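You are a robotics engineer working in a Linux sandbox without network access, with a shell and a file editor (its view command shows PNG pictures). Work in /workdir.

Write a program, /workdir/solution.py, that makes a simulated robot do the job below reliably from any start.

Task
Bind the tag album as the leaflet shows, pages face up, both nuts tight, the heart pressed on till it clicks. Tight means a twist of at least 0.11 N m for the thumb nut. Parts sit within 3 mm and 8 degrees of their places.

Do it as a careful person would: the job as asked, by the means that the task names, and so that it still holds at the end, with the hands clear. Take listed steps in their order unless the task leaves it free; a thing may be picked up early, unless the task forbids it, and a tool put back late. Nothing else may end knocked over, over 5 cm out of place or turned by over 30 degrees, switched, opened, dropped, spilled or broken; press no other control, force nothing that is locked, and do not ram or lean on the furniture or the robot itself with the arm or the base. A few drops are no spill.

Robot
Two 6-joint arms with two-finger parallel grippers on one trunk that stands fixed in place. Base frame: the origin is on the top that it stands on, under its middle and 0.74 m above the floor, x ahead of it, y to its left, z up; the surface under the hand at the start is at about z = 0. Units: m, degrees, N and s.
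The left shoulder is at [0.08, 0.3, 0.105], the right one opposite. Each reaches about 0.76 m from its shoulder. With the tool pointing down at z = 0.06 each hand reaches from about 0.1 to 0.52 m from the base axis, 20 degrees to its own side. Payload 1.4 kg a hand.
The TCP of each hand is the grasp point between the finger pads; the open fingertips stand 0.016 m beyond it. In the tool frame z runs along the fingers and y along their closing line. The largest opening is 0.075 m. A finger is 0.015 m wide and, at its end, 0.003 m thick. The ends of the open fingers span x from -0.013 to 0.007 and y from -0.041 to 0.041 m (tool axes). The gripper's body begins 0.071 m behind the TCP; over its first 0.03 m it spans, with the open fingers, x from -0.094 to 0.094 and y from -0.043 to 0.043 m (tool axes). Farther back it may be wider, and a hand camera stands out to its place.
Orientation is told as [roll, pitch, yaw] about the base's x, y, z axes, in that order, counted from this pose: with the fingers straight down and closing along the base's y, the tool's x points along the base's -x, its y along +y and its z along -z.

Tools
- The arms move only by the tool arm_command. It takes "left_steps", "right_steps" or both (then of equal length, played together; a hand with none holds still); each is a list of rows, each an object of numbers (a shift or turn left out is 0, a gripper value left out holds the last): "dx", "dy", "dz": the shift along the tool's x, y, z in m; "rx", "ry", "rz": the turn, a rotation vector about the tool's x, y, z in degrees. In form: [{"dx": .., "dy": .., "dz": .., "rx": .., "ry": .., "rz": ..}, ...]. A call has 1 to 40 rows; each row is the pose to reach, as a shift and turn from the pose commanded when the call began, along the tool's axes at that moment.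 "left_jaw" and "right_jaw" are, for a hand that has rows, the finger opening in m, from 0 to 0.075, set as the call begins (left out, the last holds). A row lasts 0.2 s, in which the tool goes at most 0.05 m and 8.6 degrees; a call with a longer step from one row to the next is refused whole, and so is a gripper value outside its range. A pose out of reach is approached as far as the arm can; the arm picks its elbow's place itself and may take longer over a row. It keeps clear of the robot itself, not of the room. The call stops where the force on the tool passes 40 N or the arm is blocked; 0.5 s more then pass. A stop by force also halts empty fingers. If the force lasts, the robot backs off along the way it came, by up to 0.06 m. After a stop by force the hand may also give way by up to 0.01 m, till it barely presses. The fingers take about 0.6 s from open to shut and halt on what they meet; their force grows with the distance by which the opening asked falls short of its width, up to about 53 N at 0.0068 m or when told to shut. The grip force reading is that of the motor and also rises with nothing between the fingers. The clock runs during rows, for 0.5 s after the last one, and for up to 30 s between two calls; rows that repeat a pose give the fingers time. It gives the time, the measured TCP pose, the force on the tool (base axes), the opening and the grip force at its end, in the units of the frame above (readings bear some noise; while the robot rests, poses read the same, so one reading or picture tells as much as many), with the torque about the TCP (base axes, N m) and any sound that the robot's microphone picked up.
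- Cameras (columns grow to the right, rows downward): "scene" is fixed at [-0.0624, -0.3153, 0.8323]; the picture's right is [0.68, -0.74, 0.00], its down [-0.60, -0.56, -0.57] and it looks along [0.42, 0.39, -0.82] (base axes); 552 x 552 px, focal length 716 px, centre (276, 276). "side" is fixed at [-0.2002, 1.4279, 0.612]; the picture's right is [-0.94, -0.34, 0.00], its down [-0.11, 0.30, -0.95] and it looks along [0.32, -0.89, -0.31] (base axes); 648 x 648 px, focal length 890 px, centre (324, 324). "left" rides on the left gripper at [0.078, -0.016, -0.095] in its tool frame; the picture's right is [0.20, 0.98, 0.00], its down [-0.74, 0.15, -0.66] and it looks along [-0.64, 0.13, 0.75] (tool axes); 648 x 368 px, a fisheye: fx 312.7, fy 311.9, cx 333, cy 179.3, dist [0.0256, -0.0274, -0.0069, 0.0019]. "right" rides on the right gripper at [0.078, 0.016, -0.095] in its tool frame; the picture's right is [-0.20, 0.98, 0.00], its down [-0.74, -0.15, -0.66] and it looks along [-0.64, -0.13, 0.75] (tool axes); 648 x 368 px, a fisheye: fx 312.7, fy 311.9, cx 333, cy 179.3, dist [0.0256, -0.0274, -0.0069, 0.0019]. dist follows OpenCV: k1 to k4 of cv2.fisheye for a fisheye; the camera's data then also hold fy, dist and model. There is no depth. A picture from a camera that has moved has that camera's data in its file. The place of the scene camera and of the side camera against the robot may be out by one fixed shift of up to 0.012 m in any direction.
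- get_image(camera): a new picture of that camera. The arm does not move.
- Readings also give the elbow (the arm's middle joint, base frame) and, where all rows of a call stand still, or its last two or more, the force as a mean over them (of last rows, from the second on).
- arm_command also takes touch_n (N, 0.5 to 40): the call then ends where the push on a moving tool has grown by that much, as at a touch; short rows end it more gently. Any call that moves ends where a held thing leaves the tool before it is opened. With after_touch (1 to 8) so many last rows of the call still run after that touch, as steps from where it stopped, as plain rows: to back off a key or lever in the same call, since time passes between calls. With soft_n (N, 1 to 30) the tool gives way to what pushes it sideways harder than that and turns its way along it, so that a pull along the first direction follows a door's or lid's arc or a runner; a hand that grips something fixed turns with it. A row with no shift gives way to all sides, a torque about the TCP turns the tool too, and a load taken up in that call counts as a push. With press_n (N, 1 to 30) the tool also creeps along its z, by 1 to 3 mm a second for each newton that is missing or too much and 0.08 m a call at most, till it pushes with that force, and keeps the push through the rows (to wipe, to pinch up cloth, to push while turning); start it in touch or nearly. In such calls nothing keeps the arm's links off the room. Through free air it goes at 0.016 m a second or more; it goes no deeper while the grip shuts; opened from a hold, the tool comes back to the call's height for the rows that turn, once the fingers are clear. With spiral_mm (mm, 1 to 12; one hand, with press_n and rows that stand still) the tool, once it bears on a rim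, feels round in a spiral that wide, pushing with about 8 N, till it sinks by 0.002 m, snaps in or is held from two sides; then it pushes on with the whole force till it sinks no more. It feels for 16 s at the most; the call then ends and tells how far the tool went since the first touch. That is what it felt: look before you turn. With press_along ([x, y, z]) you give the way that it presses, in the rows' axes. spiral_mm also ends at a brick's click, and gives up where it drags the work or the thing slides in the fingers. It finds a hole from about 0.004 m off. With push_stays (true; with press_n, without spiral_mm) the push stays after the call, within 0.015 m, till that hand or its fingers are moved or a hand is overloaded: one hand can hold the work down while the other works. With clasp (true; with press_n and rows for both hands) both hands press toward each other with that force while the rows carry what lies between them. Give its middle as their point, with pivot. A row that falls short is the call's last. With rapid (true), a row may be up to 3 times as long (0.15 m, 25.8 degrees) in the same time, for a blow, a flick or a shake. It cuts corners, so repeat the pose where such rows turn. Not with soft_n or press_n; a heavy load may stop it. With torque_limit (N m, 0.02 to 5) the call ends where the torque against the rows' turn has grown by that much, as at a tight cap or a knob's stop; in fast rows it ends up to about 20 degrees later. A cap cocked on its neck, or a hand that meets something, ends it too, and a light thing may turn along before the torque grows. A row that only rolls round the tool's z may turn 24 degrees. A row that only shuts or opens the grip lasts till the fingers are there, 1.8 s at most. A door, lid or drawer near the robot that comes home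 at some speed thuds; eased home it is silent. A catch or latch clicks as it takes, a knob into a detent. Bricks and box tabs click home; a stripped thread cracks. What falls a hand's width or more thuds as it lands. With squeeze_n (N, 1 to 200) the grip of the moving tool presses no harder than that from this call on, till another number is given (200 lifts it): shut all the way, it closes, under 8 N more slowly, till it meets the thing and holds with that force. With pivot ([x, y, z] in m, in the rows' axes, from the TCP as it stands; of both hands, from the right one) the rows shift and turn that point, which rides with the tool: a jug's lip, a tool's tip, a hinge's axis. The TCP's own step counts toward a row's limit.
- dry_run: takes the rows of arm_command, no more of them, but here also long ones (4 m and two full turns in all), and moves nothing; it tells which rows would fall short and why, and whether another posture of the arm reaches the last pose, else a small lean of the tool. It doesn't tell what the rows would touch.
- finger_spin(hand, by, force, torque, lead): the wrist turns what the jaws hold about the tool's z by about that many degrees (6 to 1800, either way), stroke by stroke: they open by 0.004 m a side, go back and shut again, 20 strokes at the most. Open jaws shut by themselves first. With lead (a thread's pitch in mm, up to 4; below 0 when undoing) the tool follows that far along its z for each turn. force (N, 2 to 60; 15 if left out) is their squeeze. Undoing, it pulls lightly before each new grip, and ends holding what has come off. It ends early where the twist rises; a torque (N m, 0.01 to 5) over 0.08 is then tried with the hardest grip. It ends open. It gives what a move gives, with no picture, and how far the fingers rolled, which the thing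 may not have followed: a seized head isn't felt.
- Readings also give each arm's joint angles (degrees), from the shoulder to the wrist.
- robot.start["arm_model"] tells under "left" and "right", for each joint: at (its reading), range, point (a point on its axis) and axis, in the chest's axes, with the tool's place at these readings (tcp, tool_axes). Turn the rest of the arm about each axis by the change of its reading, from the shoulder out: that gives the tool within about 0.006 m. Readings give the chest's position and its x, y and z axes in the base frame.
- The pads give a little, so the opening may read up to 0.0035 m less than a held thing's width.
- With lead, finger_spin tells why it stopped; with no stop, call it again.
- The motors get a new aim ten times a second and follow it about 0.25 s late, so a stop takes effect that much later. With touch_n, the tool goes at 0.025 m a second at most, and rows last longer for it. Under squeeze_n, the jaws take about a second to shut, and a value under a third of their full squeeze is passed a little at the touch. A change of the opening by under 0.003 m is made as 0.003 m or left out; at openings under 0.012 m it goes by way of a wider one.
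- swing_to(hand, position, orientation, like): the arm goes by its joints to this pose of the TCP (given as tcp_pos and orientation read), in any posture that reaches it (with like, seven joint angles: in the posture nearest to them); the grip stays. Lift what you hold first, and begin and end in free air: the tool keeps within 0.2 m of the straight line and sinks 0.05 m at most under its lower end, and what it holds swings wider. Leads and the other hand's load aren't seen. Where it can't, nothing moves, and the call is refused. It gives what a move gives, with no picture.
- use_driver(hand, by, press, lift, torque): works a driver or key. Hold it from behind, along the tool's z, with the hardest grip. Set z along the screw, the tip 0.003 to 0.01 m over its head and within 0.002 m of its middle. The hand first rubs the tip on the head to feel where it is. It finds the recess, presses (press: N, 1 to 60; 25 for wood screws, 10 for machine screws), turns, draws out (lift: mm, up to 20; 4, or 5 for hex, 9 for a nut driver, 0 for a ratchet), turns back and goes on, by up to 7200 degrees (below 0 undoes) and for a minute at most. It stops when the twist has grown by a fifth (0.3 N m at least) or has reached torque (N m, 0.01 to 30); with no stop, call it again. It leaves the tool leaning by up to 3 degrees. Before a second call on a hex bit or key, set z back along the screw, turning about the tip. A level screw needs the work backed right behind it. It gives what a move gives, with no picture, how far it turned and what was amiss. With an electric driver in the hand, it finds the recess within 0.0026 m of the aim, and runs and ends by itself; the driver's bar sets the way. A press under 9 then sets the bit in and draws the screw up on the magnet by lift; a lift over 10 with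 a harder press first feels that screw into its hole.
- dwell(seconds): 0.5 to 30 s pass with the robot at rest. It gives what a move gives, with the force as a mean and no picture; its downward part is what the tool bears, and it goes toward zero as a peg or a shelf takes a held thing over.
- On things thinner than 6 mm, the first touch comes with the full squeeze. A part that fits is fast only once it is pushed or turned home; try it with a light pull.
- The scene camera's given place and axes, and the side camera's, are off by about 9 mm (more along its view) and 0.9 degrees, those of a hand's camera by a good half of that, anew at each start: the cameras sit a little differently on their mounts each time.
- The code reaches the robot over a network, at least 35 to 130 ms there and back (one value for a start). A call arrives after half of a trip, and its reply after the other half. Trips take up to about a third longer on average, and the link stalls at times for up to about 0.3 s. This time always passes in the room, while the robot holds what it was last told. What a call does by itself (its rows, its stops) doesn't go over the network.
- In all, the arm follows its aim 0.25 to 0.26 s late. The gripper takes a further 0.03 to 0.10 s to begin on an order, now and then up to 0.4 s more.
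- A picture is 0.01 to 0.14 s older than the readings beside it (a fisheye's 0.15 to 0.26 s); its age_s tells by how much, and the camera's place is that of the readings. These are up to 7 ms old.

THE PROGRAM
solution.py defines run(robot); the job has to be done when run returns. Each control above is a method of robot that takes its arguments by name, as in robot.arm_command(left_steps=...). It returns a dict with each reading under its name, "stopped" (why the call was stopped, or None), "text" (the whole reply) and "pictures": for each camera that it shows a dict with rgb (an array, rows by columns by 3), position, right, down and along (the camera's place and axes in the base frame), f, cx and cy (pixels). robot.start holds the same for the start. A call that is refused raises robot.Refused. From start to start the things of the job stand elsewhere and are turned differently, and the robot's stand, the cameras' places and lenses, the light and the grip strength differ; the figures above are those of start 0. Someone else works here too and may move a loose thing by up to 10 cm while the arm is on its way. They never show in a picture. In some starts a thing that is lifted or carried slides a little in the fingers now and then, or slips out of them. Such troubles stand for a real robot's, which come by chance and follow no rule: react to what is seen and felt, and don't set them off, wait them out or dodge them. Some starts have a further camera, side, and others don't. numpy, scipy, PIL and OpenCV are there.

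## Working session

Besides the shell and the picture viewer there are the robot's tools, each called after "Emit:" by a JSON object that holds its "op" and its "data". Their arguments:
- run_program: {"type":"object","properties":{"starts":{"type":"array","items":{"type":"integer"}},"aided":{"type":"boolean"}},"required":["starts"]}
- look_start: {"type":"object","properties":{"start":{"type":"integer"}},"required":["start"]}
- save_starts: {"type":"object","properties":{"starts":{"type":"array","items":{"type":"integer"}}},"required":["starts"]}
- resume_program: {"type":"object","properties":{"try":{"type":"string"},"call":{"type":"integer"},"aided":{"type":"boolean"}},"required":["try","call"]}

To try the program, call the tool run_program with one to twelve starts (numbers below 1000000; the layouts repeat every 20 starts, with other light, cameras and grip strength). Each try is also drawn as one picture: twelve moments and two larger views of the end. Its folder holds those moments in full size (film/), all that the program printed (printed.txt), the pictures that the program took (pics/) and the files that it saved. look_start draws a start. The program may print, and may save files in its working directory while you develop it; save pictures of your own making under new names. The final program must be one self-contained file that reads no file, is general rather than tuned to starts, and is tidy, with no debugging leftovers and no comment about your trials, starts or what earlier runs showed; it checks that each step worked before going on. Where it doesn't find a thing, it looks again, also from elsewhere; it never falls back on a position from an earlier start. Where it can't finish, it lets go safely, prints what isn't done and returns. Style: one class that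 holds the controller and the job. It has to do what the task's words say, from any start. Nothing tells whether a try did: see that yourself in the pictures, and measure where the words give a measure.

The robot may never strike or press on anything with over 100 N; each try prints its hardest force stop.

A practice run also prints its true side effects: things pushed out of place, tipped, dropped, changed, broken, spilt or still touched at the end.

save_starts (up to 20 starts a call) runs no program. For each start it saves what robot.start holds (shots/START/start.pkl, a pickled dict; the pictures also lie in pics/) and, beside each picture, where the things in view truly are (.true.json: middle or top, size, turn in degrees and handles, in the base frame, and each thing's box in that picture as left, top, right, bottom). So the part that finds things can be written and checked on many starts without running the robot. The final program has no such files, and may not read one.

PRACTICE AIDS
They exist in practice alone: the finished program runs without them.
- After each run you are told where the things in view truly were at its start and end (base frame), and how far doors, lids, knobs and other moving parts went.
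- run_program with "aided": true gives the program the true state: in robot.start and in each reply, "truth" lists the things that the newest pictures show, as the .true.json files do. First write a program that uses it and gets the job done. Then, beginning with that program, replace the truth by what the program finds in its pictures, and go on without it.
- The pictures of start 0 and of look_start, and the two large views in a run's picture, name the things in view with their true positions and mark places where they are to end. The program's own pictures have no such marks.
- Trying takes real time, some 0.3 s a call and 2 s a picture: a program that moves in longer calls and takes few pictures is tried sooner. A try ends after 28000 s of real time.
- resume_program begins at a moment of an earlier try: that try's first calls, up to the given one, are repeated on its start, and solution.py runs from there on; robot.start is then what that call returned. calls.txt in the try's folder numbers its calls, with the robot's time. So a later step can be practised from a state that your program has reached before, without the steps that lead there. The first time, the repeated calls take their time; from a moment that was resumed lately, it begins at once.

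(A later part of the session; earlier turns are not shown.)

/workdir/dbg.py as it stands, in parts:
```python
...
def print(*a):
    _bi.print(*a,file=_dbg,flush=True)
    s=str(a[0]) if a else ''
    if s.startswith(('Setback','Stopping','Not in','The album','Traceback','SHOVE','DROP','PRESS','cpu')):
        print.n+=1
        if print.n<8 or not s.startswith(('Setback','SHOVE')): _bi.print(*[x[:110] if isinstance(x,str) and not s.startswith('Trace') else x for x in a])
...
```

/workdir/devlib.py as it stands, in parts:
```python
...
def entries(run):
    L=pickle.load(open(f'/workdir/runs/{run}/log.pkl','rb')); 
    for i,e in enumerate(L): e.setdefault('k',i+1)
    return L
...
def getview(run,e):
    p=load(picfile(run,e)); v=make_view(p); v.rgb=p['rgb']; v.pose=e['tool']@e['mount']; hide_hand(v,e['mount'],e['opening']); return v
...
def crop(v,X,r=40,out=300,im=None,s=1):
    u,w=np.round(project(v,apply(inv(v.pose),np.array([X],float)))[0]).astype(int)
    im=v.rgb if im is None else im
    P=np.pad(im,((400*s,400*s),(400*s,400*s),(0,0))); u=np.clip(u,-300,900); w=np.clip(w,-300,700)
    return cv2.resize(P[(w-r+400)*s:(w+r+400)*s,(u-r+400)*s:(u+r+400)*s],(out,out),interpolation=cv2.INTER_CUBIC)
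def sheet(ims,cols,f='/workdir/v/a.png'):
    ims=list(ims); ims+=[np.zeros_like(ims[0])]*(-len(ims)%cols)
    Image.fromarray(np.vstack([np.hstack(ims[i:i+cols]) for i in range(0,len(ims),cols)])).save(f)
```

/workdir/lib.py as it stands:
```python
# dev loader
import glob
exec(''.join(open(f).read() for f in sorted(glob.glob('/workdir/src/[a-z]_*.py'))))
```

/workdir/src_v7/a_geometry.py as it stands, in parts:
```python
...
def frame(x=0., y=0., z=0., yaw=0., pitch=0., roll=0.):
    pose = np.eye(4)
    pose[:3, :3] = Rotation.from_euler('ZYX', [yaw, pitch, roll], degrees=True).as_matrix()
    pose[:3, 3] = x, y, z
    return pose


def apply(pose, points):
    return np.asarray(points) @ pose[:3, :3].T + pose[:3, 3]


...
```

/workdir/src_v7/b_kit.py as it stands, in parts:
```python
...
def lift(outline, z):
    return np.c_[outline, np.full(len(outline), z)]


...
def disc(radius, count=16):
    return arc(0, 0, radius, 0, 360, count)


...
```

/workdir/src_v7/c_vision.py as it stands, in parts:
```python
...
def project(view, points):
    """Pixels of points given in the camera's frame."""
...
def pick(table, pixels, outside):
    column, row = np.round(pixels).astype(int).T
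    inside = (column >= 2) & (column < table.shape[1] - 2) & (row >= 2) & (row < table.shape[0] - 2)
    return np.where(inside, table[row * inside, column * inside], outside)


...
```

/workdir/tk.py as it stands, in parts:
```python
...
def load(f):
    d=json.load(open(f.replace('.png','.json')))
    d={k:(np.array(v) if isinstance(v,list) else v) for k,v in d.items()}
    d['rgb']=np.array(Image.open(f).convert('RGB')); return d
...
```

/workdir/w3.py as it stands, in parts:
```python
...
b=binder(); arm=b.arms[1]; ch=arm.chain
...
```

```bash
cd /workdir; cp -r src src_v8; ./mk.sh; cat dbg.py; cat ex13.py; cat ex10.py; cat show2.py; cat ts.py; cat evs.py; cat mkset.py; ls runs | tail -20
```

```text
1778 solution.py

# ======== development only
import pickle as _pk, time as _tm, traceback as _tb
np.set_printoptions(precision=2,suppress=True,linewidth=200)
def overlay(rgb,view,things,s=2):
    im=cv2.resize(rgb,None,fx=s,fy=s,interpolation=cv2.INTER_CUBIC)
    d=draw(view,things,things); P=d.edges[:,:3]; seen=inv(view.pose); px=project(view,apply(seen,P)); n,l=normals(view,apply(seen,P),d.edges[:,3:6]@seen[:3,:3].T)
    a,b=pick(d.faces,px-1.6*n,1),pick(d.faces,px+1.6*n,1); ok=((a==d.edges[:,6])!=(b==d.edges[:,6]))&(a!=1)&(b!=1)
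    for u,v in (px[ok]+.5)*s-.5: cv2.circle(im,(int(u*16),int(v*16)),12,(0,255,0),-1,cv2.LINE_AA,4)
    return im
LOG=[]
import builtins as _bi
_dbg=open('debug.txt','w')
def print(*a):
    _bi.print(*a,file=_dbg,flush=True)
    s=str(a[0]) if a else ''
    if s.startswith(('Setback','Stopping','Not in','The album','Traceback','SHOVE','DROP','PRESS','cpu')):
        print.n+=1
        if print.n<8 or not s.startswith(('Setback','SHOVE')): _bi.print(*[x[:110] if isinstance(x,str) and not s.startswith('Trace') else x for x in a])
print.n=0
CALLS=[]
class Spy:
    def __init__(s,r): s.r=r; s.start=r.start; s.Refused=r.Refused; s.n=0; s.pic=None; s.truth=None; s.k=-1; s.t=0
    def __getattr__(s,k):
        f=getattr(s.r,k)
        def g(**kw):
            s.n+=1; o=f(**kw); s.t=o.get('t',s.t); s.last=o; CALLS.append((s.n,k,kw,{a:b for a,b in o.items() if a not in('pictures',)}))
            if k=='get_image': s.k+=1; s.truth=o.get('truth'); s.pic=list(o['pictures'].values())[0]
            elif k!='dry_run' and (o.get('stopped') or k!='arm_command' or 'sound' in o['text'].lower() or 'heard' in o['text'].lower()):
                print('   [%d %s]'%(s.n,k),o.get('stopped'),'|',' / '.join(l for l in o['text'].split('\n') if not l.startswith(('left_','right_','chest','t:')))[:400])
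            return o
        return g
_Setback=Setback
class Setback(_Setback):
    def __init__(s,m): super().__init__(m+' [%d]'%len(CALLS))
class Dev(AlbumBinder):
    def look(self,arm,unsure=None):
        pred=self.tool(arm); ok=False
        try:
            v=super().look(arm,unsure); ok=True; return v
        finally:
            now=self.tool(arm); e=gap(pred,now)
            LOG.append(dict(n=self.robot.n,k=self.robot.k,arm=arm.name,ok=ok,tool=now,pred=pred,mount=arm.mount,read=arm.read,joints=arm.joints,opening=arm.opening,origin=self.origin,
                poses=[t.pose for t in self.things],held=None if not arm.held else [t is arm.held for t in self.things].index(True),grip=arm.grip))
            if VERBOSE: print('  look',self.robot.n,arm.name,ok,'tcp',now[:3,3],'err',e[:3],np.degrees(e[3:]))
    def refit(self,view,part,spread,reaches=(10,6,3,2,2),*a,**k):
        if not VERBOSE:
            r=super().refit(view,part,spread,reaches,*a,**k)
            if r and LOG and LOG[-1]['k']==self.robot.k: LOG[-1]['poses']=[t.pose for t in self.things]
            return r
        shift,(agree,),(visible,)=fit(view,self.known(),[part],part.pose,spread,reaches); share=agree/max(visible,1e-9); before=part.pose
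        r=super().refit(view,part,spread,reaches,*a,**k)
        if VERBOSE and (r or len(reaches)!=5): print('    refit %s share %.2f vis %.0f'%(getattr(part,'name','posts'),share,visible),(shift@before)[:3,3],Rotation.from_matrix((shift@before)[:3,:3]).as_euler('ZYX',degrees=True),self.versus(part) if r else '')
        if LOG and LOG[-1]['k']==self.robot.k: LOG[-1]['poses']=[t.pose for t in self.things]
        return r
    def take(self,part,way,*a):
        if way is None: return super().take(part,way,*a)
        arm,grip=way.arm,way.grip; eu=lambda g:Rotation.from_matrix((g@DOWN)[:3,:3]).as_euler('ZYX',degrees=True).round()
        print('TAKE',self.robot.n,part.name,arm.name,way.opening,grip[:3,3].round(1),eu(grip),a)
        super().take(part,way,*a)
        d=untwist(inv(grip)@arm.grip)
        if norm(d[:3])>2 or norm(d[3:])>.05: print('  held: opening %.1f grip'%arm.opening,arm.grip[:3,3].round(1),eu(arm.grip))
    def stroke(self,arm,nut,seat,headings,*a):
        z=nut.pose[2,3]; r=super().stroke(arm,nut,seat,headings,*a)
        if r: print('  stroke',self.robot.n,arm.name,len(headings),'z %.1f free %.2f'%(z,np.median(arm.free_twists)),np.array(r))
        return r
    def press(self,part,*a):
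        print('PRESS',self.robot.n,part.name,misfit(part,a[0])); super().press(part,*a); print('  after',misfit(part,a[0]))
    def lay_by(self,arm,stand):
        print('LAYBY',self.robot.n,arm.held.name,stand[:3,3],heading(stand)); super().lay_by(arm,stand)
    def persist(self,step,part,*d):
        print('== %s call %d t %.0f'%(part.name,self.robot.n,self.robot.t)); super().persist(step,part,*d)
    def search(self,view,part,*a):
        r=super().search(view,part,*a); print('  search',self.robot.n,part.name,(part.pose[:3,3],round(heading(part.pose)),round(tilt(plan_of(part))),'rest',[r is rest_of(part) for r in part.rests].index(True)) if r else None)
        if LOG: LOG[-1]['poses']=[t.pose for t in self.things]
        return r
    def shove(self,part,*a):
        print('SHOVE',self.robot.n,part.name); super().shove(part,*a); print('  after',self.robot.n)
    def thread(self,arm,goal):
        n=self.robot.n; super().thread(arm,goal); d=(self.robot.n-n+2)//4
        if d>1: print('  dips',d)
    def versus(self,part):
        T=self.robot.truth
        if not T or not hasattr(part,'name'): return ''
        B=[t for t in self.robot.start['truth'] if 'board' in t['name']]
        if not B: return ''
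        mid={'spine strip':2,'front cover':4.5,'thumb nut':6,'heart':2}.get(part.name,3.25)
        c=apply(part.pose,[0,0,mid])+np.r_[np.array(B[0]['centre'][:2])*1000,11]
        d=min((c-np.array(t['centre'])*1000 for t in T),key=norm)
        return 'vs %s'%d if norm(d)<8 else ''
VERBOSE=True
def run(robot):
    b=Dev(Spy(robot))
    try: main(b)
    except Exception: print(_tb.format_exc())
    finally: _pk.dump(LOG,open('log.pkl','wb')); _pk.dump(CALLS,open('calls.pkl','wb')); _pk.dump({k:v for k,v in b.__dict__.items() if k!='robot'},open('state.pkl','wb')); print('cpu',_tm.process_time(),'t',b.robot.t)
VERBOSE=False
import random as _rd
class Dropper(Dev):
    """practice: drop each part once on its way"""
    done=[]; armed=False
    def bring(self,arm,goal):
        if not any(p is arm.held for p in self.done): self.done.append(arm.held); self.armed=True
        return super().bring(arm,goal)
    def settle(self,arm,rows,*a,**k):
        if self.armed:
            self.armed=False; part=arm.held
            k=int(len(rows)*_rd.uniform(.25,1.0))
            if not self.command(arm,rows[:k])['stopped']:
                self.command(arm,(rows[k:k+2] or rows[-1:]),part.width+5); self.command(arm,[arm.aim]*3,0)
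            print('DROP',self.robot.n,part.name,k,len(rows),self.tool(arm)[:3,3])
            raise Setback('dropped on purpose')
        return super().settle(arm,rows,*a,**k)
Dev=Dropper
def main(b):
    _rd.seed(int(abs(b.arms[0].read[0,3]*100)))
    b.run()
VERBOSE=False
def main(b):
    b.run()
# show2.py RUN thing_index n n ... : close-ups (raw and overlay) around one thing or the tool
from devlib import *
import sys
run=sys.argv[1]; ti=int(sys.argv[2]); ns=list(map(int,sys.argv[3:])); E={e['n']:e for e in entries(run)}; o=[]
for n in [n for n in ns if n in E]:
    e=E[n]; v=getview(run,e); b=things(e); t=b.things[ti]
    X=apply(t.pose,[0,0,5]) if t.pose is not None else apply(e['tool'],[0,0,14])
    for im,s in ((None,1),(overlay(v.rgb,v,b.known(),3),3)):
        c=crop(v,X,62,372,im,s).copy(); cv2.putText(c,str(n),(5,20),0,.7,(255,0,0),2); o.append(c)
sheet(o,4)
# ts.py RUN part_index n n ...: offline search
from devlib import *
import sys,time,pickle
run=sys.argv[1]; h=int(sys.argv[2]); E={e['n']:e for e in entries(run)}
for n in map(int,sys.argv[3:]):
    e=E[n]; v=getview(run,e); b=things(e); t=b.things[h]; t.pose=None; t.setbacks=1; t0=time.time()
    r=b.search(v,t); P=t.pose
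    print(n,r,None if P is None else (P[:3,3].round(1),Rotation.from_matrix((P@inv(rest_of(t)))[:3,:3]).as_euler('ZYX',degrees=True).round(1),round(b.see(v,t),2),[r is rest_of(t) for r in t.rests].index(True)),'%.1fs'%(time.time()-t0))
# evs.py [word]: offline search over the test set
from devlib import *
import sys,time,collections
from multiprocessing import Pool
cv2.setNumThreads(1)
S=[s for s in pickle.load(open('set.pkl','rb')) if (len(sys.argv)<2 or s['word'] in sys.argv[1:]) and not (s['run']=='037_start9' and s['n']>345)]
def one(s):
    e={e['n']:e for e in entries(s['run'])}[s['n']]
    try: v=getview(s['run'],e)
    except Exception: return None
    b=things(e); t=b.things[s['h']]; t.pose=None; t.setbacks=1; t0=time.process_time()
    r=b.search(v,t); dt=time.process_time()-t0
    if s['truth'] is None: return ('none-ok' if not r else 'phantom?',dt,t.pose)
    c=s['truth'][0]
    if r: return ('ok' if norm((apply(t.pose,[0,0,3])-c)[:2])<5 and abs(apply(t.pose,[0,0,3])[2]-c[2])<7 else 'WRONG',dt,t.pose)
    px=project(v,apply(inv(v.pose),np.array([c])))
    return ('hidden' if pick(v.hidden,px,True)[0] else 'MISS',dt,None)
with Pool(2) as p: R=p.map(one,S,1)
cnt=collections.Counter()
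for s,r in zip(S,R):
    if r is None: continue
    cnt[s['word'],r[0]]+=1
    tt=None if s['truth'] is None else min(s['truth'][1]['tilt'],180-s['truth'][1]['tilt'])
    if r[0] in('WRONG','MISS','phantom?') or r[0]=='ok' and s['word'] in('nut','heart') and (tilt(r[2])>40 or r[2][2,2]<0 or tt>40): print(s['run'],s['n'],s['h'],r[0],None if s['truth'] is None else (s['truth'][0].round(),s['truth'][1].get('tilt')),'' if r[2] is None else (r[2][:3,3].round(),round(heading(r[2])),round(tilt(r[2]))))
print(sorted(cnt.items())); print('cpu mean %.1f max %.1f'%(np.mean([r[1] for r in R if r]),max(r[1] for r in R if r)))
# builds a test set of searches with truth
from devlib import *
import re,os,pickle
S=[]
for d in sorted(glob.glob('runs/0[3-9]*')):
    run=d.split('/')[-1]
    if int(run[:3])<32 or not os.path.exists(d+'/calls.pkl') or not os.path.exists(d+'/log.pkl'): continue
    C={n:(k,kw,o) for n,k,kw,o in pickle.load(open(d+'/calls.pkl','rb'))}
    B=None
    for n in sorted(C):
        for t in C[n][2].get('truth') or []:
            if 'board' in t['name']: B=np.array(t['centre'][:2])*1000
    if B is None: continue
    E={e['n']:e for e in entries(run)}; cur=None; order=[5,9,6,10,7,11,8,12,13,14,15]; k=-1
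    for l in open(d+'/debug.txt' if os.path.exists(d+'/debug.txt') else d+'/printed.txt'):
        if l.startswith('== '): k+=1
        m=re.match(r'  search (\d+) (.*?) (None|\(array)',l)
        if not m or k<0: continue
        n=int(m[1]); h=order[k]
        if n not in E or len(E[n]['poses'])!=16: continue
        e=E[n]; word={'spine strip':'strip','front cover':'front','thumb nut':'nut','heart':'heart'}.get(m[2],'page')
        if word!=['strip']*4+['page']*3+['front','nut','nut','heart'] [0:0] and False: continue
        kinds=['strip']*4+['page']*3+['front','nut','nut','heart']
        if kinds[h-5]!=word: continue
        others=[apply(p,[0,0,3]) for i,p in enumerate(e['poses']) if i>=5 and i!=h and p is not None and kinds[i-5]==word]
        T=[t for t in C[n][2].get('truth') or [] if word in t['name']]
        T=[(np.array(t['centre'])*1000-np.r_[B,10.5],t) for t in T]
        T=[(c,t) for c,t in T if all(norm(c-o)>6 for o in others)]
        S.append(dict(run=run,n=n,h=h,truth=T[0] if len(T)==1 else None,word=word))
t=(np.array([11,-56,5.5]),dict(turn=76,tilt=30))
S+=[dict(run='040_start26',n=n,h=8,truth=t,word='strip') for n in (296,299,302,305,309,324,327,329,331)]
t=(np.array([132,-53,7.5]),dict(turn=-125,tilt=26))
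S+=[dict(run='040_start28',n=n,h=15,truth=t,word='heart') for n in (10,543,570,597,600,602,604)]
pickle.dump(S,open('set.pkl','wb'))
import collections; print(collections.Counter((s['word'],s['truth'] is not None) for s in S))
print([s['truth'][1] for s in S if s['truth']][0])
051_start45
051_start49
051_start52
051_start55
051_start57
051_start59
051_start61
051_start62
051_start64
051_start66
051_start67
051_start71
052_start59
053_start66
054_start25
054_start26
054_start31
054_start37
054_start42
054_start55
```

```bash
cd /workdir; cat al.py raw.py ov.py w15.py; ls runs/054_start25 | head -20; ls runs/054_start25/pics | wc -l
```

```text
# al.py RUN from to : looks with tool and held pose
from devlib import *
import sys,pickle
run=sys.argv[1]; a,z=int(sys.argv[2]),int(sys.argv[3])
C={n:(k,kw,o) for n,k,kw,o in pickle.load(open(f'runs/{run}/calls.pkl','rb'))}
eul=lambda P:Rotation.from_matrix(P[:3,:3]).as_euler('ZYX',degrees=True).round(1)
for e in entries(run):
    if a<=e['n']<=z:
        h=e['held']; o=C[e['n']][2]; p=C[e['n']-1]
        st=p[1].get(e['arm']+'_steps',[{}])[-1]
        print(e['n'],e['arm'][0],'ok' if e['ok'] else 'FAIL','cmd',np.array([st.get(k,0)*1000 for k in('dx','dy','dz')]).round(1),'tool',e['tool'][:3,3].round(1),'d',(e['tool']-e['pred'])[:3,3].round(1),'op %.1f'%e['opening'],
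          '' if h is None or e['poses'][h] is None else 'held %d %s %s'%(h,e['poses'][h][:3,3].round(1),eul(e['poses'][h])),
          [(t['centre'],t['tilt']) for t in (o.get('truth') or []) if len(sys.argv)>4 and any(w in t['name'] for w in sys.argv[4:]) and t['centre'][2]>.025])
# raw.py RUN n n ...: raw pictures of looks
from devlib import *
import sys
run=sys.argv[1]; E={e['n']:e for e in entries(run)}; o=[]
for n in [n for n in map(int,sys.argv[2:]) if n in E]:
    c=getview(run,E[n]).rgb.copy(); cv2.putText(c,str(n),(5,20),0,.7,(255,0,0),2); o.append(c)
sheet(o,2)
# ov.py RUN n n ...: raw + overlay of looks, with locate's tallies
from devlib import *
import sys
run=sys.argv[1]; E={e['n']:e for e in entries(run)}; o=[]
for n in [n for n in map(int,sys.argv[2:]) if n in E]:
    e=E[n]; v=getview(run,e); b=things(e)
    held=None if e['held'] is None else b.things[e['held']]
    resting=b.known(held)
    shift,agree,visible=fit(v,b.known(),resting,v.pose,sigma(3,3,.6,.6),(7,4,2.5,2))
    print(n,e['ok'],untwist(shift)[:3].round(1),' '.join('%s:%.0f/%.0f'%([t is r for t in b.things].index(True),a,w) for r,a,w in zip(resting,agree,visible) if w>.5))
    v.pose=inv(shift)@v.pose
    c=overlay(v.rgb,v,b.known(),1).copy(); cv2.putText(c,str(n),(5,20),0,.7,(255,0,0),2); o+=[v.rgb,c]
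sheet(o,2)
from devlib import *
import sys
eu=lambda g:Rotation.from_matrix((g@DOWN)[:3,:3]).as_euler('ZYX',degrees=True).round()
def at(run,n):
    b=binder(); S=pickle.load(open(f'runs/{run}/state.pkl','rb')); b.arms=S['arms']; b.origin=S['origin']; b.keeps_clear=lambda *a:True
    e=[e for e in entries(run) if e['n']<=n][-1]
    for t,p in zip(b.things,e['poses']): t.pose=p
    return b
if __name__=='__main__':
    b=at('051_start66',560); h=b.heart; H=b.terrain(h)
    print(b.origin[:3,3],heading(b.origin))
    for i,g in enumerate(h.spare):
        fr=[len(free_grips(h,h.pose,[g],o,H)) for o in (44,37)]
        lw=[]
        for a in b.arms:
            try: lw.append(round(min(leeway(a.chain,raised(b.as_read(a,h.pose@g),u)) for u in (0,25)),1))
            except Setback: lw.append(None)
        print(eu(g),eu(h.pose@g),fr,lw)
calls.pkl
calls.txt
debug.txt
film
film.png
log.pkl
pics
printed.txt
solution.py
state.pkl
842
```

```bash
cd /workdir; cat devlib.py; cat > x1.py <<'EOF'
# collect near views of nuts with truth
from devlib import *
import os,collections
S=[]
for d in sorted(glob.glob('runs/0[3-9]*')):
    run=d.split('/')[-1]
    if not os.path.exists(d+'/calls.pkl') or not os.path.exists(d+'/log.pkl'): continue
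    C={n:(k,kw,o) for n,k,kw,o in pickle.load(open(d+'/calls.pkl','rb'))}
    B=None
    for n in sorted(C):
        for t in C[n][2].get('truth') or []:
            if 'board' in t['name']: B=np.array(t['centre'][:2])*1000
    if B is None: continue
    for e in entries(run):
        if not e['ok'] or len(e['poses'])!=16: continue
        cam=e['tool']@e['mount']
        for t in C[e['n']][2].get('truth') or []:
            if 'nut' in t['name']:
                c=np.array(t['centre'])*1000-np.r_[B,10.5]
                dist=norm(c-cam[:3,3])
                if dist<190:
                    held=e['held'] in (13,14) and norm(e['poses'][e['held']][:3,3]+[0,0,6]-c)<9
                    S.append(dict(run=run,n=e['n'],c=c,tilt=t['tilt'],dist=dist,held=held,t=t))
pickle.dump(S,open('nuts.pkl','wb'))
print(collections.Counter((s['run'],int(round(s['tilt']/90)),s['held']) for s in S if s['tilt']>45))
print(len(S),S[0])
EOF
python x1.py
```

```text
from lib import *
import pickle,json,glob
from PIL import Image
from tk import load
np.set_printoptions(precision=2,suppress=True,linewidth=200)
exec(open('/workdir/dbg.py').read().split('LOG=[]')[0])
class FakeRobot:
    def __init__(s): s.start=pickle.load(open('/workdir/shots/0/start.pkl','rb'))
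def binder(): return AlbumBinder(FakeRobot())
def entries(run):
    L=pickle.load(open(f'/workdir/runs/{run}/log.pkl','rb')); 
    for i,e in enumerate(L): e.setdefault('k',i+1)
    return L
def picfile(run,e):
    return sorted([f for f in glob.glob(f"/workdir/runs/{run}/pics/*.png") if '/000_' not in f],key=lambda f:int(f.split('/')[-1].split('_')[0]))[e['k']]
def getview(run,e):
    p=load(picfile(run,e)); v=make_view(p); v.rgb=p['rgb']; v.pose=e['tool']@e['mount']; hide_hand(v,e['mount'],e['opening']); return v
def things(e):
    b=binder()
    for t,p in zip(b.things,e['poses']): t.pose=p
    return b
def crop(v,X,r=40,out=300,im=None,s=1):
    u,w=np.round(project(v,apply(inv(v.pose),np.array([X],float)))[0]).astype(int)
    im=v.rgb if im is None else im
    P=np.pad(im,((400*s,400*s),(400*s,400*s),(0,0))); u=np.clip(u,-300,900); w=np.clip(w,-300,700)
    return cv2.resize(P[(w-r+400)*s:(w+r+400)*s,(u-r+400)*s:(u+r+400)*s],(out,out),interpolation=cv2.INTER_CUBIC)
def sheet(ims,cols,f='/workdir/v/a.png'):
    ims=list(ims); ims+=[np.zeros_like(ims[0])]*(-len(ims)%cols)
    Image.fromarray(np.vstack([np.hstack(ims[i:i+cols]) for i in range(0,len(ims),cols)])).save(f)
Counter({('054_start25', 2, False): 243, ('054_start42', 2, False): 19, ('054_start55', 1, False): 12, ('037_start0', 2, False): 10, ('039_start12', 1, False): 10, ('037_start0', 2, np.True_): 6, ('054_start37', 1, False): 6, ('054_start25', 2, np.True_): 4, ('054_start42', 2, np.True_): 4, ('032_start0', 2, False): 1, ('054_start37', 1, np.True_): 1, ('054_start55', 1, np.True_): 1})
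2534 {'run': '030_start0', 'n': 12, 'c': array([-16. , -40. ,  36.5]), 'tilt': 0, 'dist': np.float64(140.04850177428554), 'held': False, 't': {'name': 'thumb nut', 'centre': [0.356, 0.03, 0.047], 'size': [0.02, 0.02, 0.012], 'yaw': 178.0, 'tilt': 0, 'foot_top_z': [0.041, 0.053]}}
```

```bash
cd /workdir; cat > x2.py <<'EOF'
from devlib import *
import random
S=pickle.load(open('nuts.pkl','rb')); random.seed(1)
def crops(L):
    o=[]
    for s in L:
        e={e['n']:e for e in entries(s['run'])}[s['n']]; v=getview(s['run'],e)
        c=crop(v,s['c'],int(42*125/s['dist']),200).copy(); cv2.putText(c,'%s %d %d'%(s['run'][1:3]+s['run'][9:],s['n'],s['dist']),(3,14),0,.5,(255,0,0),1); o.append(c)
    return o
U=[s for s in S if s['tilt']>150]
up=[s for s in U if s['run']!='054_start25'][::2][:18]+[s for s in U if s['run']=='054_start25'][:12:2]
sheet(crops(up),6,'v/a.png')
R=[s for s in S if s['tilt']<20 and s['dist']<150 and (s['held'] or s['c'][2]<10)]; random.shuffle(R)
sheet(crops(R[:24]),6,'v/b.png')
EOF
python x2.py
```

```text
(no output)
```

View /workdir/v/a.png

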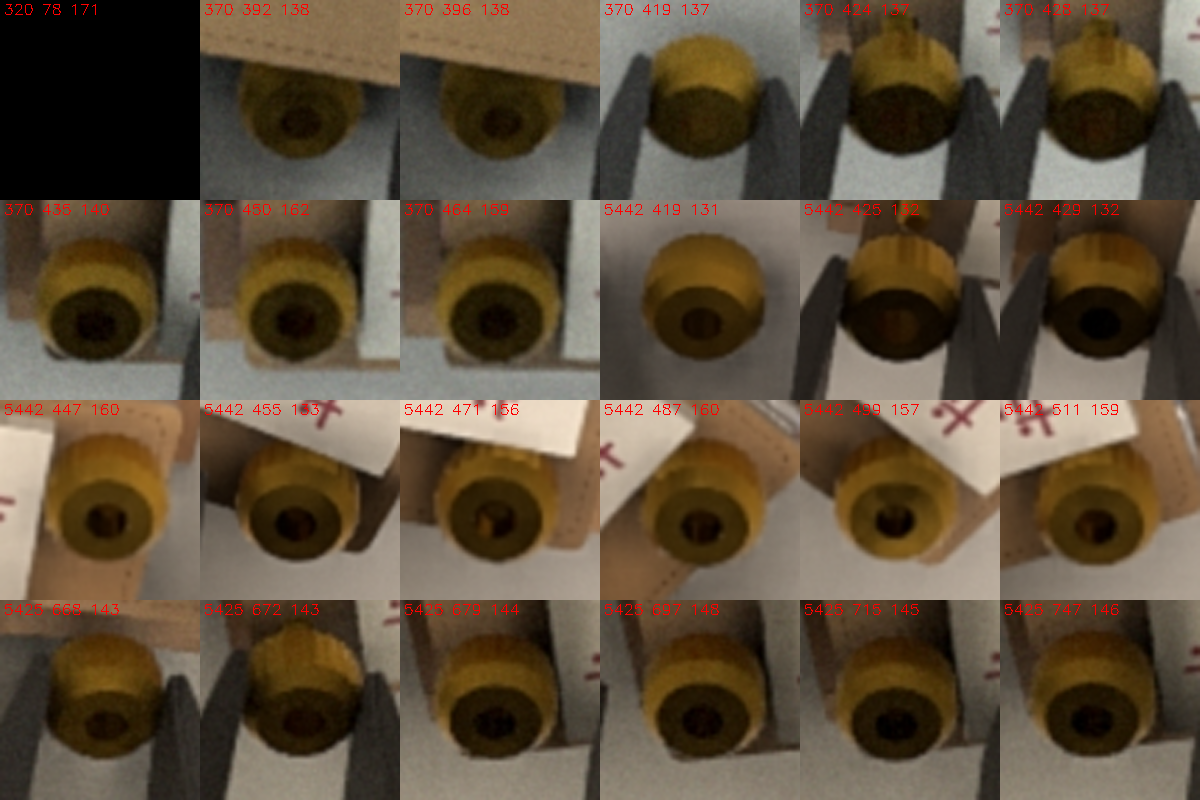

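View /workdir/v/b.png

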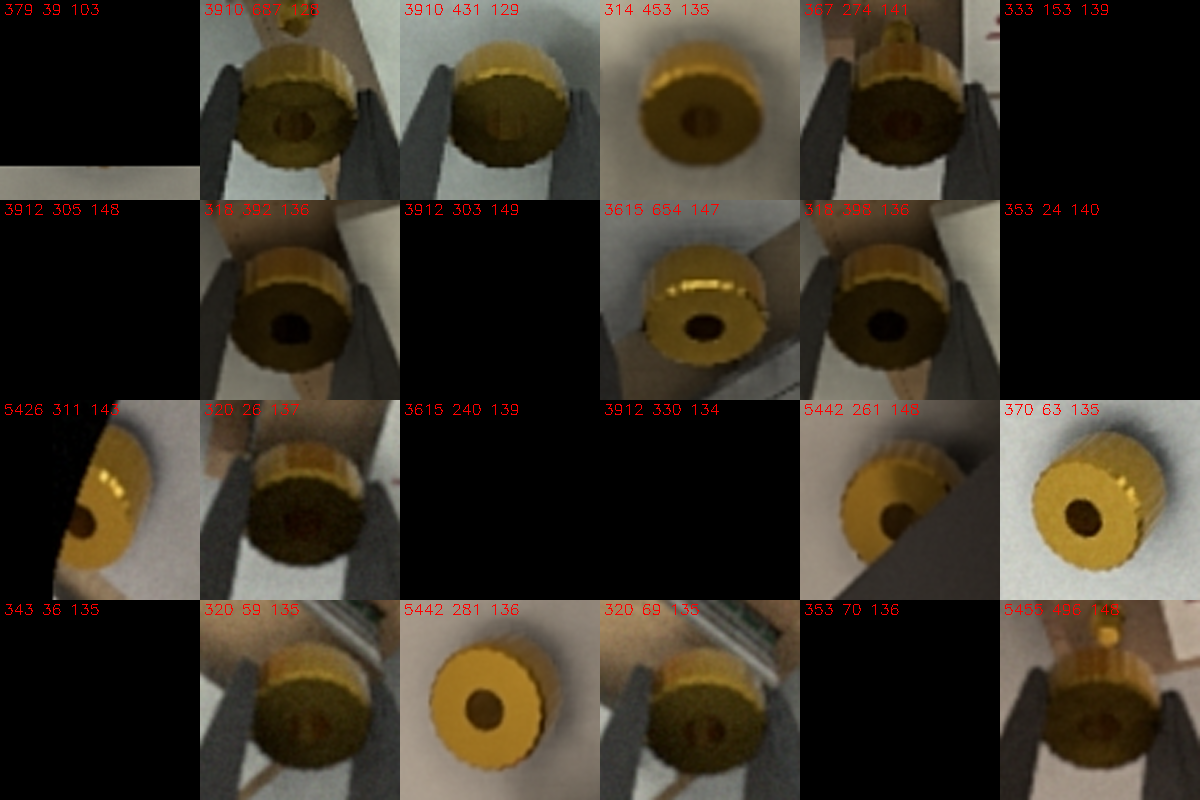

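```bash
cd /workdir; cat > x3.py <<'EOF'
# cache views for the nut test
from devlib import *
import random
S=pickle.load(open('nuts.pkl','rb')); random.seed(1)
U=[s for s in S if s['tilt']>150]
U=[s for s in U if s['run']!='054_start25']+[s for s in U if s['run']=='054_start25'][:20]
R=[s for s in S if s['tilt']<20 and s['dist']<165]; random.shuffle(R)
out=[]; EE={}
for s in U+R:
    if s['run'] not in EE: EE[s['run']]={e['n']:e for e in entries(s['run'])}
    e=EE[s['run']][s['n']]; cam=e['tool']@e['mount']
    q=apply(inv(cam),s['c'])
    if q[2]<40 or np.degrees(np.arctan2(abs(q[1]),q[2]))>28 or np.degrees(np.arctan2(abs(q[0]),q[2]))>50: continue
    try: v=getview(s['run'],e)
    except Exception: continue
    px=project(v,apply(inv(v.pose),np.array([s['c']+[0,0,6]])))
    if pick(v.hidden,px,True)[0] or s['dist']>165: continue
    v.image=v.image.astype(np.float16); v.dark=None
    out.append((s,e,v))
    if len(out)>420: break
pickle.dump(out,open('nutviews.pkl','wb')); print(len(out),sum(s['tilt']>150 for s,e,v in out),sum(bool(s['held']) for s,e,v in out))
EOF
time python x3.py; ls -la nutviews.pkl; df -h /workdir | tail -1; free -g; nproc
```

```text
421 59 65
-rw-r--r-- 1 agent agent 1004710015 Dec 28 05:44 nutviews.pkl
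/dev/vda        252G  9.0G   73G  12% /
               total        used        free      shared  buff/cache   available
Mem:               3           0           1           0           1           3
Swap:              0           0           0
2
real	0m41.629s
user	0m36.800s
sys	0m3.846s
```

```bash
cd /workdir; cat > x4.py <<'EOF'
from devlib import *
D=pickle.load(open('nutviews.pkl','rb'))
def rim(view,light,top,radius,pc,reach=3,w=.7):
    best=0
    unit=disc(1,32); shifts=np.array(list(product(np.arange(-reach,reach+.1,.5),repeat=2)))
    rings=[]
    for r in (radius-w,radius+w):
        P=lift((shifts[:,None]+r*unit).reshape(-1,2),0)
        px=project(view,apply(inv(view.pose)@top,P)).astype(np.float32).reshape(len(shifts),-1,2)
        rings.append(cv2.remap(light,px,None,cv2.INTER_LINEAR))
    step=norm(rings[1]-rings[0],axis=2)
    return np.percentile(step,pc,axis=1).max(), np.minimum(step,.6).mean(1).max()
rng=np.random.default_rng(0); res=[]
for s,e,v in D:
    img=v.image.astype(np.float32); light=np.log(img+10)
    c=s['c']+np.r_[rng.normal(0,.7,2),0]
    if s['held']: 
        P=e['poses'][e['held']]; top=P@frame(z=12)
    else: top=frame(*c+[0,0,5.5])
    row=[s['tilt']>150]
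    for pc in (25,40):
        a,b=rim(v,light,top,7.5,pc),rim(v,light,top,9.05,pc); row+=[a[0],b[0]]
    row+=[a[1],b[1]]
    res.append(row)
res=np.array(res,float); np.save('res.npy',res)
for k in (1,3,5):
    r=np.log((res[:,k]+.02)/(res[:,k+1]+.02)); f=res[:,0]>0
    print(k,'flipped',np.percentile(r[f],[0,5,25,50,100]),'upright',np.percentile(r[~f],[0,50,75,95,99,100]))
r=np.log((res[:,1]+.02)/(res[:,2]+.02))
o=[]
idx=[i for i in np.argsort(r) if res[i,0]][:9]+[i for i in np.argsort(-r) if not res[i,0]][:15]
for i in idx:
    s,e,v=D[i]; c=crop(v,s['c'],int(42*125/s['dist']),200).copy(); cv2.putText(c,'%s %d %d %.2f'%(s['run'][1:3]+s['run'][9:],s['n'],res[i,0],r[i]),(3,14),0,.5,(255,0,0),1); o.append(c)
sheet(o,6)
EOF
time python x4.py
```

```text
1 flipped [-0.62 -0.36  0.59  0.83  1.4 ] upright [-2.2  -1.5  -1.27 -0.56  0.04  0.52]
3 flipped [-0.74 -0.29  0.47  0.67  1.12] upright [-1.92 -1.15 -0.88 -0.15  0.1   0.3 ]
5 flipped [-0.13 -0.08  0.09  0.14  0.32] upright [-0.55 -0.37 -0.32 -0.14  0.08  0.27]
real	0m4.887s
user	0m4.227s
sys	0m0.838s
```

View /workdir/v/a.png

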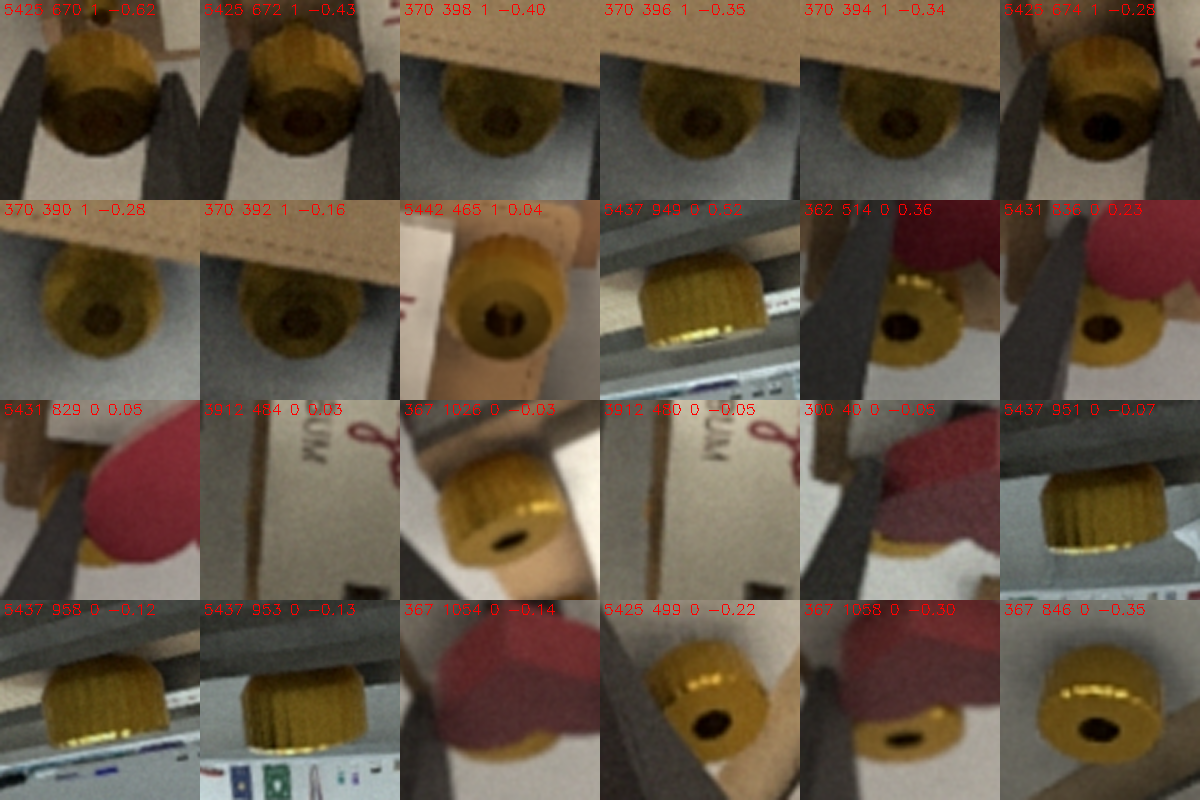

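```bash
cd /workdir; cat > x5.py <<'EOF'
from devlib import *
D=pickle.load(open('nutviews.pkl','rb')); res=np.load('res.npy')
for name,sel in (('held',lambda s,q:s['held']),('grip',lambda s,q:not s['held'] and norm(q[:2])<8 and q[2]<55)):
    I=[i for i,(s,e,v) in enumerate(D) if sel(s,apply(inv(e['tool']),s['c']))]
    for f in (1,0):
        J=[i for i in I if res[i,0]==f]
        r=np.log((res[J,1]+.02)/(res[J,2]+.02))
        print(name,f,len(J),'ratio',np.sort(r)[:14] if f else np.sort(r)[-8:],'abs',np.sort(res[J,1])[:14] if f else np.sort(res[J,1])[-8:])
EOF
python x5.py; cat > x6.py <<'EOF'
# z of the nut at the first straddle after start_thread
from devlib import *
import os
for d in sorted(glob.glob('runs/0[3-9]*')):
    run=d.split('/')[-1]
    if int(run[:3])<40 and run!='037_start0' or not os.path.exists(d+'/log.pkl'): continue
    E=entries(run); out=[]
    for a,b,c in zip(E,E[1:],E[2:]):
        h=a['held']
        if h in (13,14) and b['held'] is None and a['poses'][h] is not None and 30<a['poses'][h][2,3]<40 and b['poses'][h] is not None and b['opening']>30:
            out.append('%.1f>%.1f>%s'%(a['poses'][h][2,3],b['poses'][h][2,3],'%.1f'%c['poses'][h][2,3] if c['poses'][h] is not None else None))
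    print(run,*out)
EOF
python x6.py
```

```text
held 1 14 ratio [-0.62 -0.43 -0.28  0.06  0.45  0.47  0.48  0.55  0.64  0.66  0.71  0.74  0.81  0.83] abs [0.35 0.37 0.4  0.5  0.72 0.83 0.84 0.85 0.85 0.87 0.92 0.94 1.05 1.07]
held 0 51 ratio [-1.4  -1.36 -1.35 -1.34 -1.34 -1.31 -1.29 -1.25] abs [0.23 0.24 0.24 0.24 0.25 0.25 0.26 0.27]
grip 1 45 ratio [-0.4  -0.35 -0.34 -0.28 -0.16  0.04  0.34  0.68  0.72  0.75  0.77  0.78  0.79  0.81] abs [0.34 0.35 0.36 0.38 0.4  0.46 0.64 0.69 0.72 0.75 0.79 0.8  0.81 0.83]
grip 0 227 ratio [-1.03 -0.96 -0.92 -0.89 -0.79 -0.78 -0.65 -0.6 ] abs [0.31 0.31 0.31 0.32 0.33 0.34 0.36 0.39]
037_start0 34.6>34.6>0.0
040_start20 36.6>36.2>35.8 36.4>35.9>35.4
040_start23 36.2>36.1>36.1 38.2>36.3>36.2
040_start25 37.1>36.5>36.8 36.8>36.8>36.3
040_start26
040_start28 37.9>36.2>35.5 37.1>35.8>35.2
040_start29 37.5>36.8>36.8 35.8>35.6>35.5
041_start25 37.1>37.0>36.4 36.9>37.1>36.9
041_start26 37.2>36.4>36.3 38.5>36.0>35.9
041_start30 36.6>37.0>36.6 37.2>36.6>36.7
041_start31 36.7>37.3>36.9 36.9>36.7>37.0
041_start32 37.8>37.9>38.3 37.9>36.9>36.3
041_start33 36.9>36.0>36.1 37.4>36.9>36.8
041_start34
041_start36 36.8>37.2>37.7 37.7>37.2>37.0
042_start34
043_start34
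044_start21
044_start22 36.0>37.0>37.1 37.7>37.2>37.5
044_start24 36.5>36.6>37.0 36.6>36.5>36.3
044_start27 37.8>36.7>36.9 37.9>36.5>37.1
044_start35 38.3>35.8>35.4 38.2>34.4>34.4
044_start37 37.2>36.4>35.8 36.2>36.6>35.8
044_start38 37.5>36.4>36.0 37.3>36.5>36.5
044_start39 36.7>37.7>37.8 36.2>36.0>35.7
044_start46 36.5>36.8>37.0 36.5>36.5>36.0
044_start51 36.9>37.8>37.8 36.1>37.2>36.2
044_start53 37.5>36.4>36.5 36.2>36.6>36.6
044_start54 37.7>37.6>37.6 36.6>36.4>36.0
045_start21 32.8>0.0>0.0 34.1>10.1>None 31.9>10.1>10.1 31.4>10.1>10.1 30.9>10.1>10.1 30.9>10.1>10.1 31.7>10.1>10.1 32.1>10.1>10.1 30.7>10.1>10.1 31.4>10.1>10.1 32.0>10.1>10.1
046_start21 33.3>12.0>12.0 35.1>0.0>0.0 38.8>37.1>36.8
047_start37
048_start21 37.8>37.1>37.2 36.3>36.4>36.8
048_start22 37.1>36.3>36.3 37.6>35.9>35.9
048_start40 37.8>36.8>36.2 36.4>37.4>36.9
048_start41 37.8>36.7>36.3 37.5>37.1>36.2
048_start42 37.3>37.6>37.6 37.2>36.8>36.2
048_start43 36.7>37.0>36.2 36.0>37.1>37.2
048_start44 37.2>36.2>36.0 36.1>36.1>35.2
048_start45
048_start47 37.1>36.3>36.3 36.1>36.1>36.1
048_start48 36.2>37.0>36.2 37.0>36.7>36.1
048_start49
048_start50 37.3>36.8>36.2 36.4>36.8>36.0
049_start45
050_start45
051_start45 38.0>37.1>37.3 37.3>37.3>37.2
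051_start49 37.1>36.7>36.7 36.7>36.1>35.6
051_start52 36.2>36.9>36.2 37.1>36.9>36.9
051_start55 38.0>36.7>36.8 36.3>36.5>36.4
051_start57 38.0>35.7>35.5 37.4>36.8>36.1
051_start59 37.8>36.6>36.4 35.8>35.9>36.2
051_start61 37.1>36.8>36.1 37.6>36.6>36.6
051_start62 37.8>35.9>35.9 37.1>36.0>35.9
051_start64 37.5>37.0>36.2 35.8>36.4>36.3
051_start66 37.9>36.8>36.9 36.4>36.4>35.6
051_start67 36.8>37.2>37.4 36.6>37.3>36.8
051_start71 36.5>37.0>37.2 38.0>36.9>35.9
052_start59
053_start66
054_start25 34.1>29.5>29.3
054_start26
054_start31 38.2>37.4>37.5 36.6>36.7>36.8
054_start37 32.5>0.0>0.0 37.2>37.2>37.3 37.5>37.2>37.2
054_start42 33.7>33.7>36.9
054_start55 37.8>37.4>37.1
```

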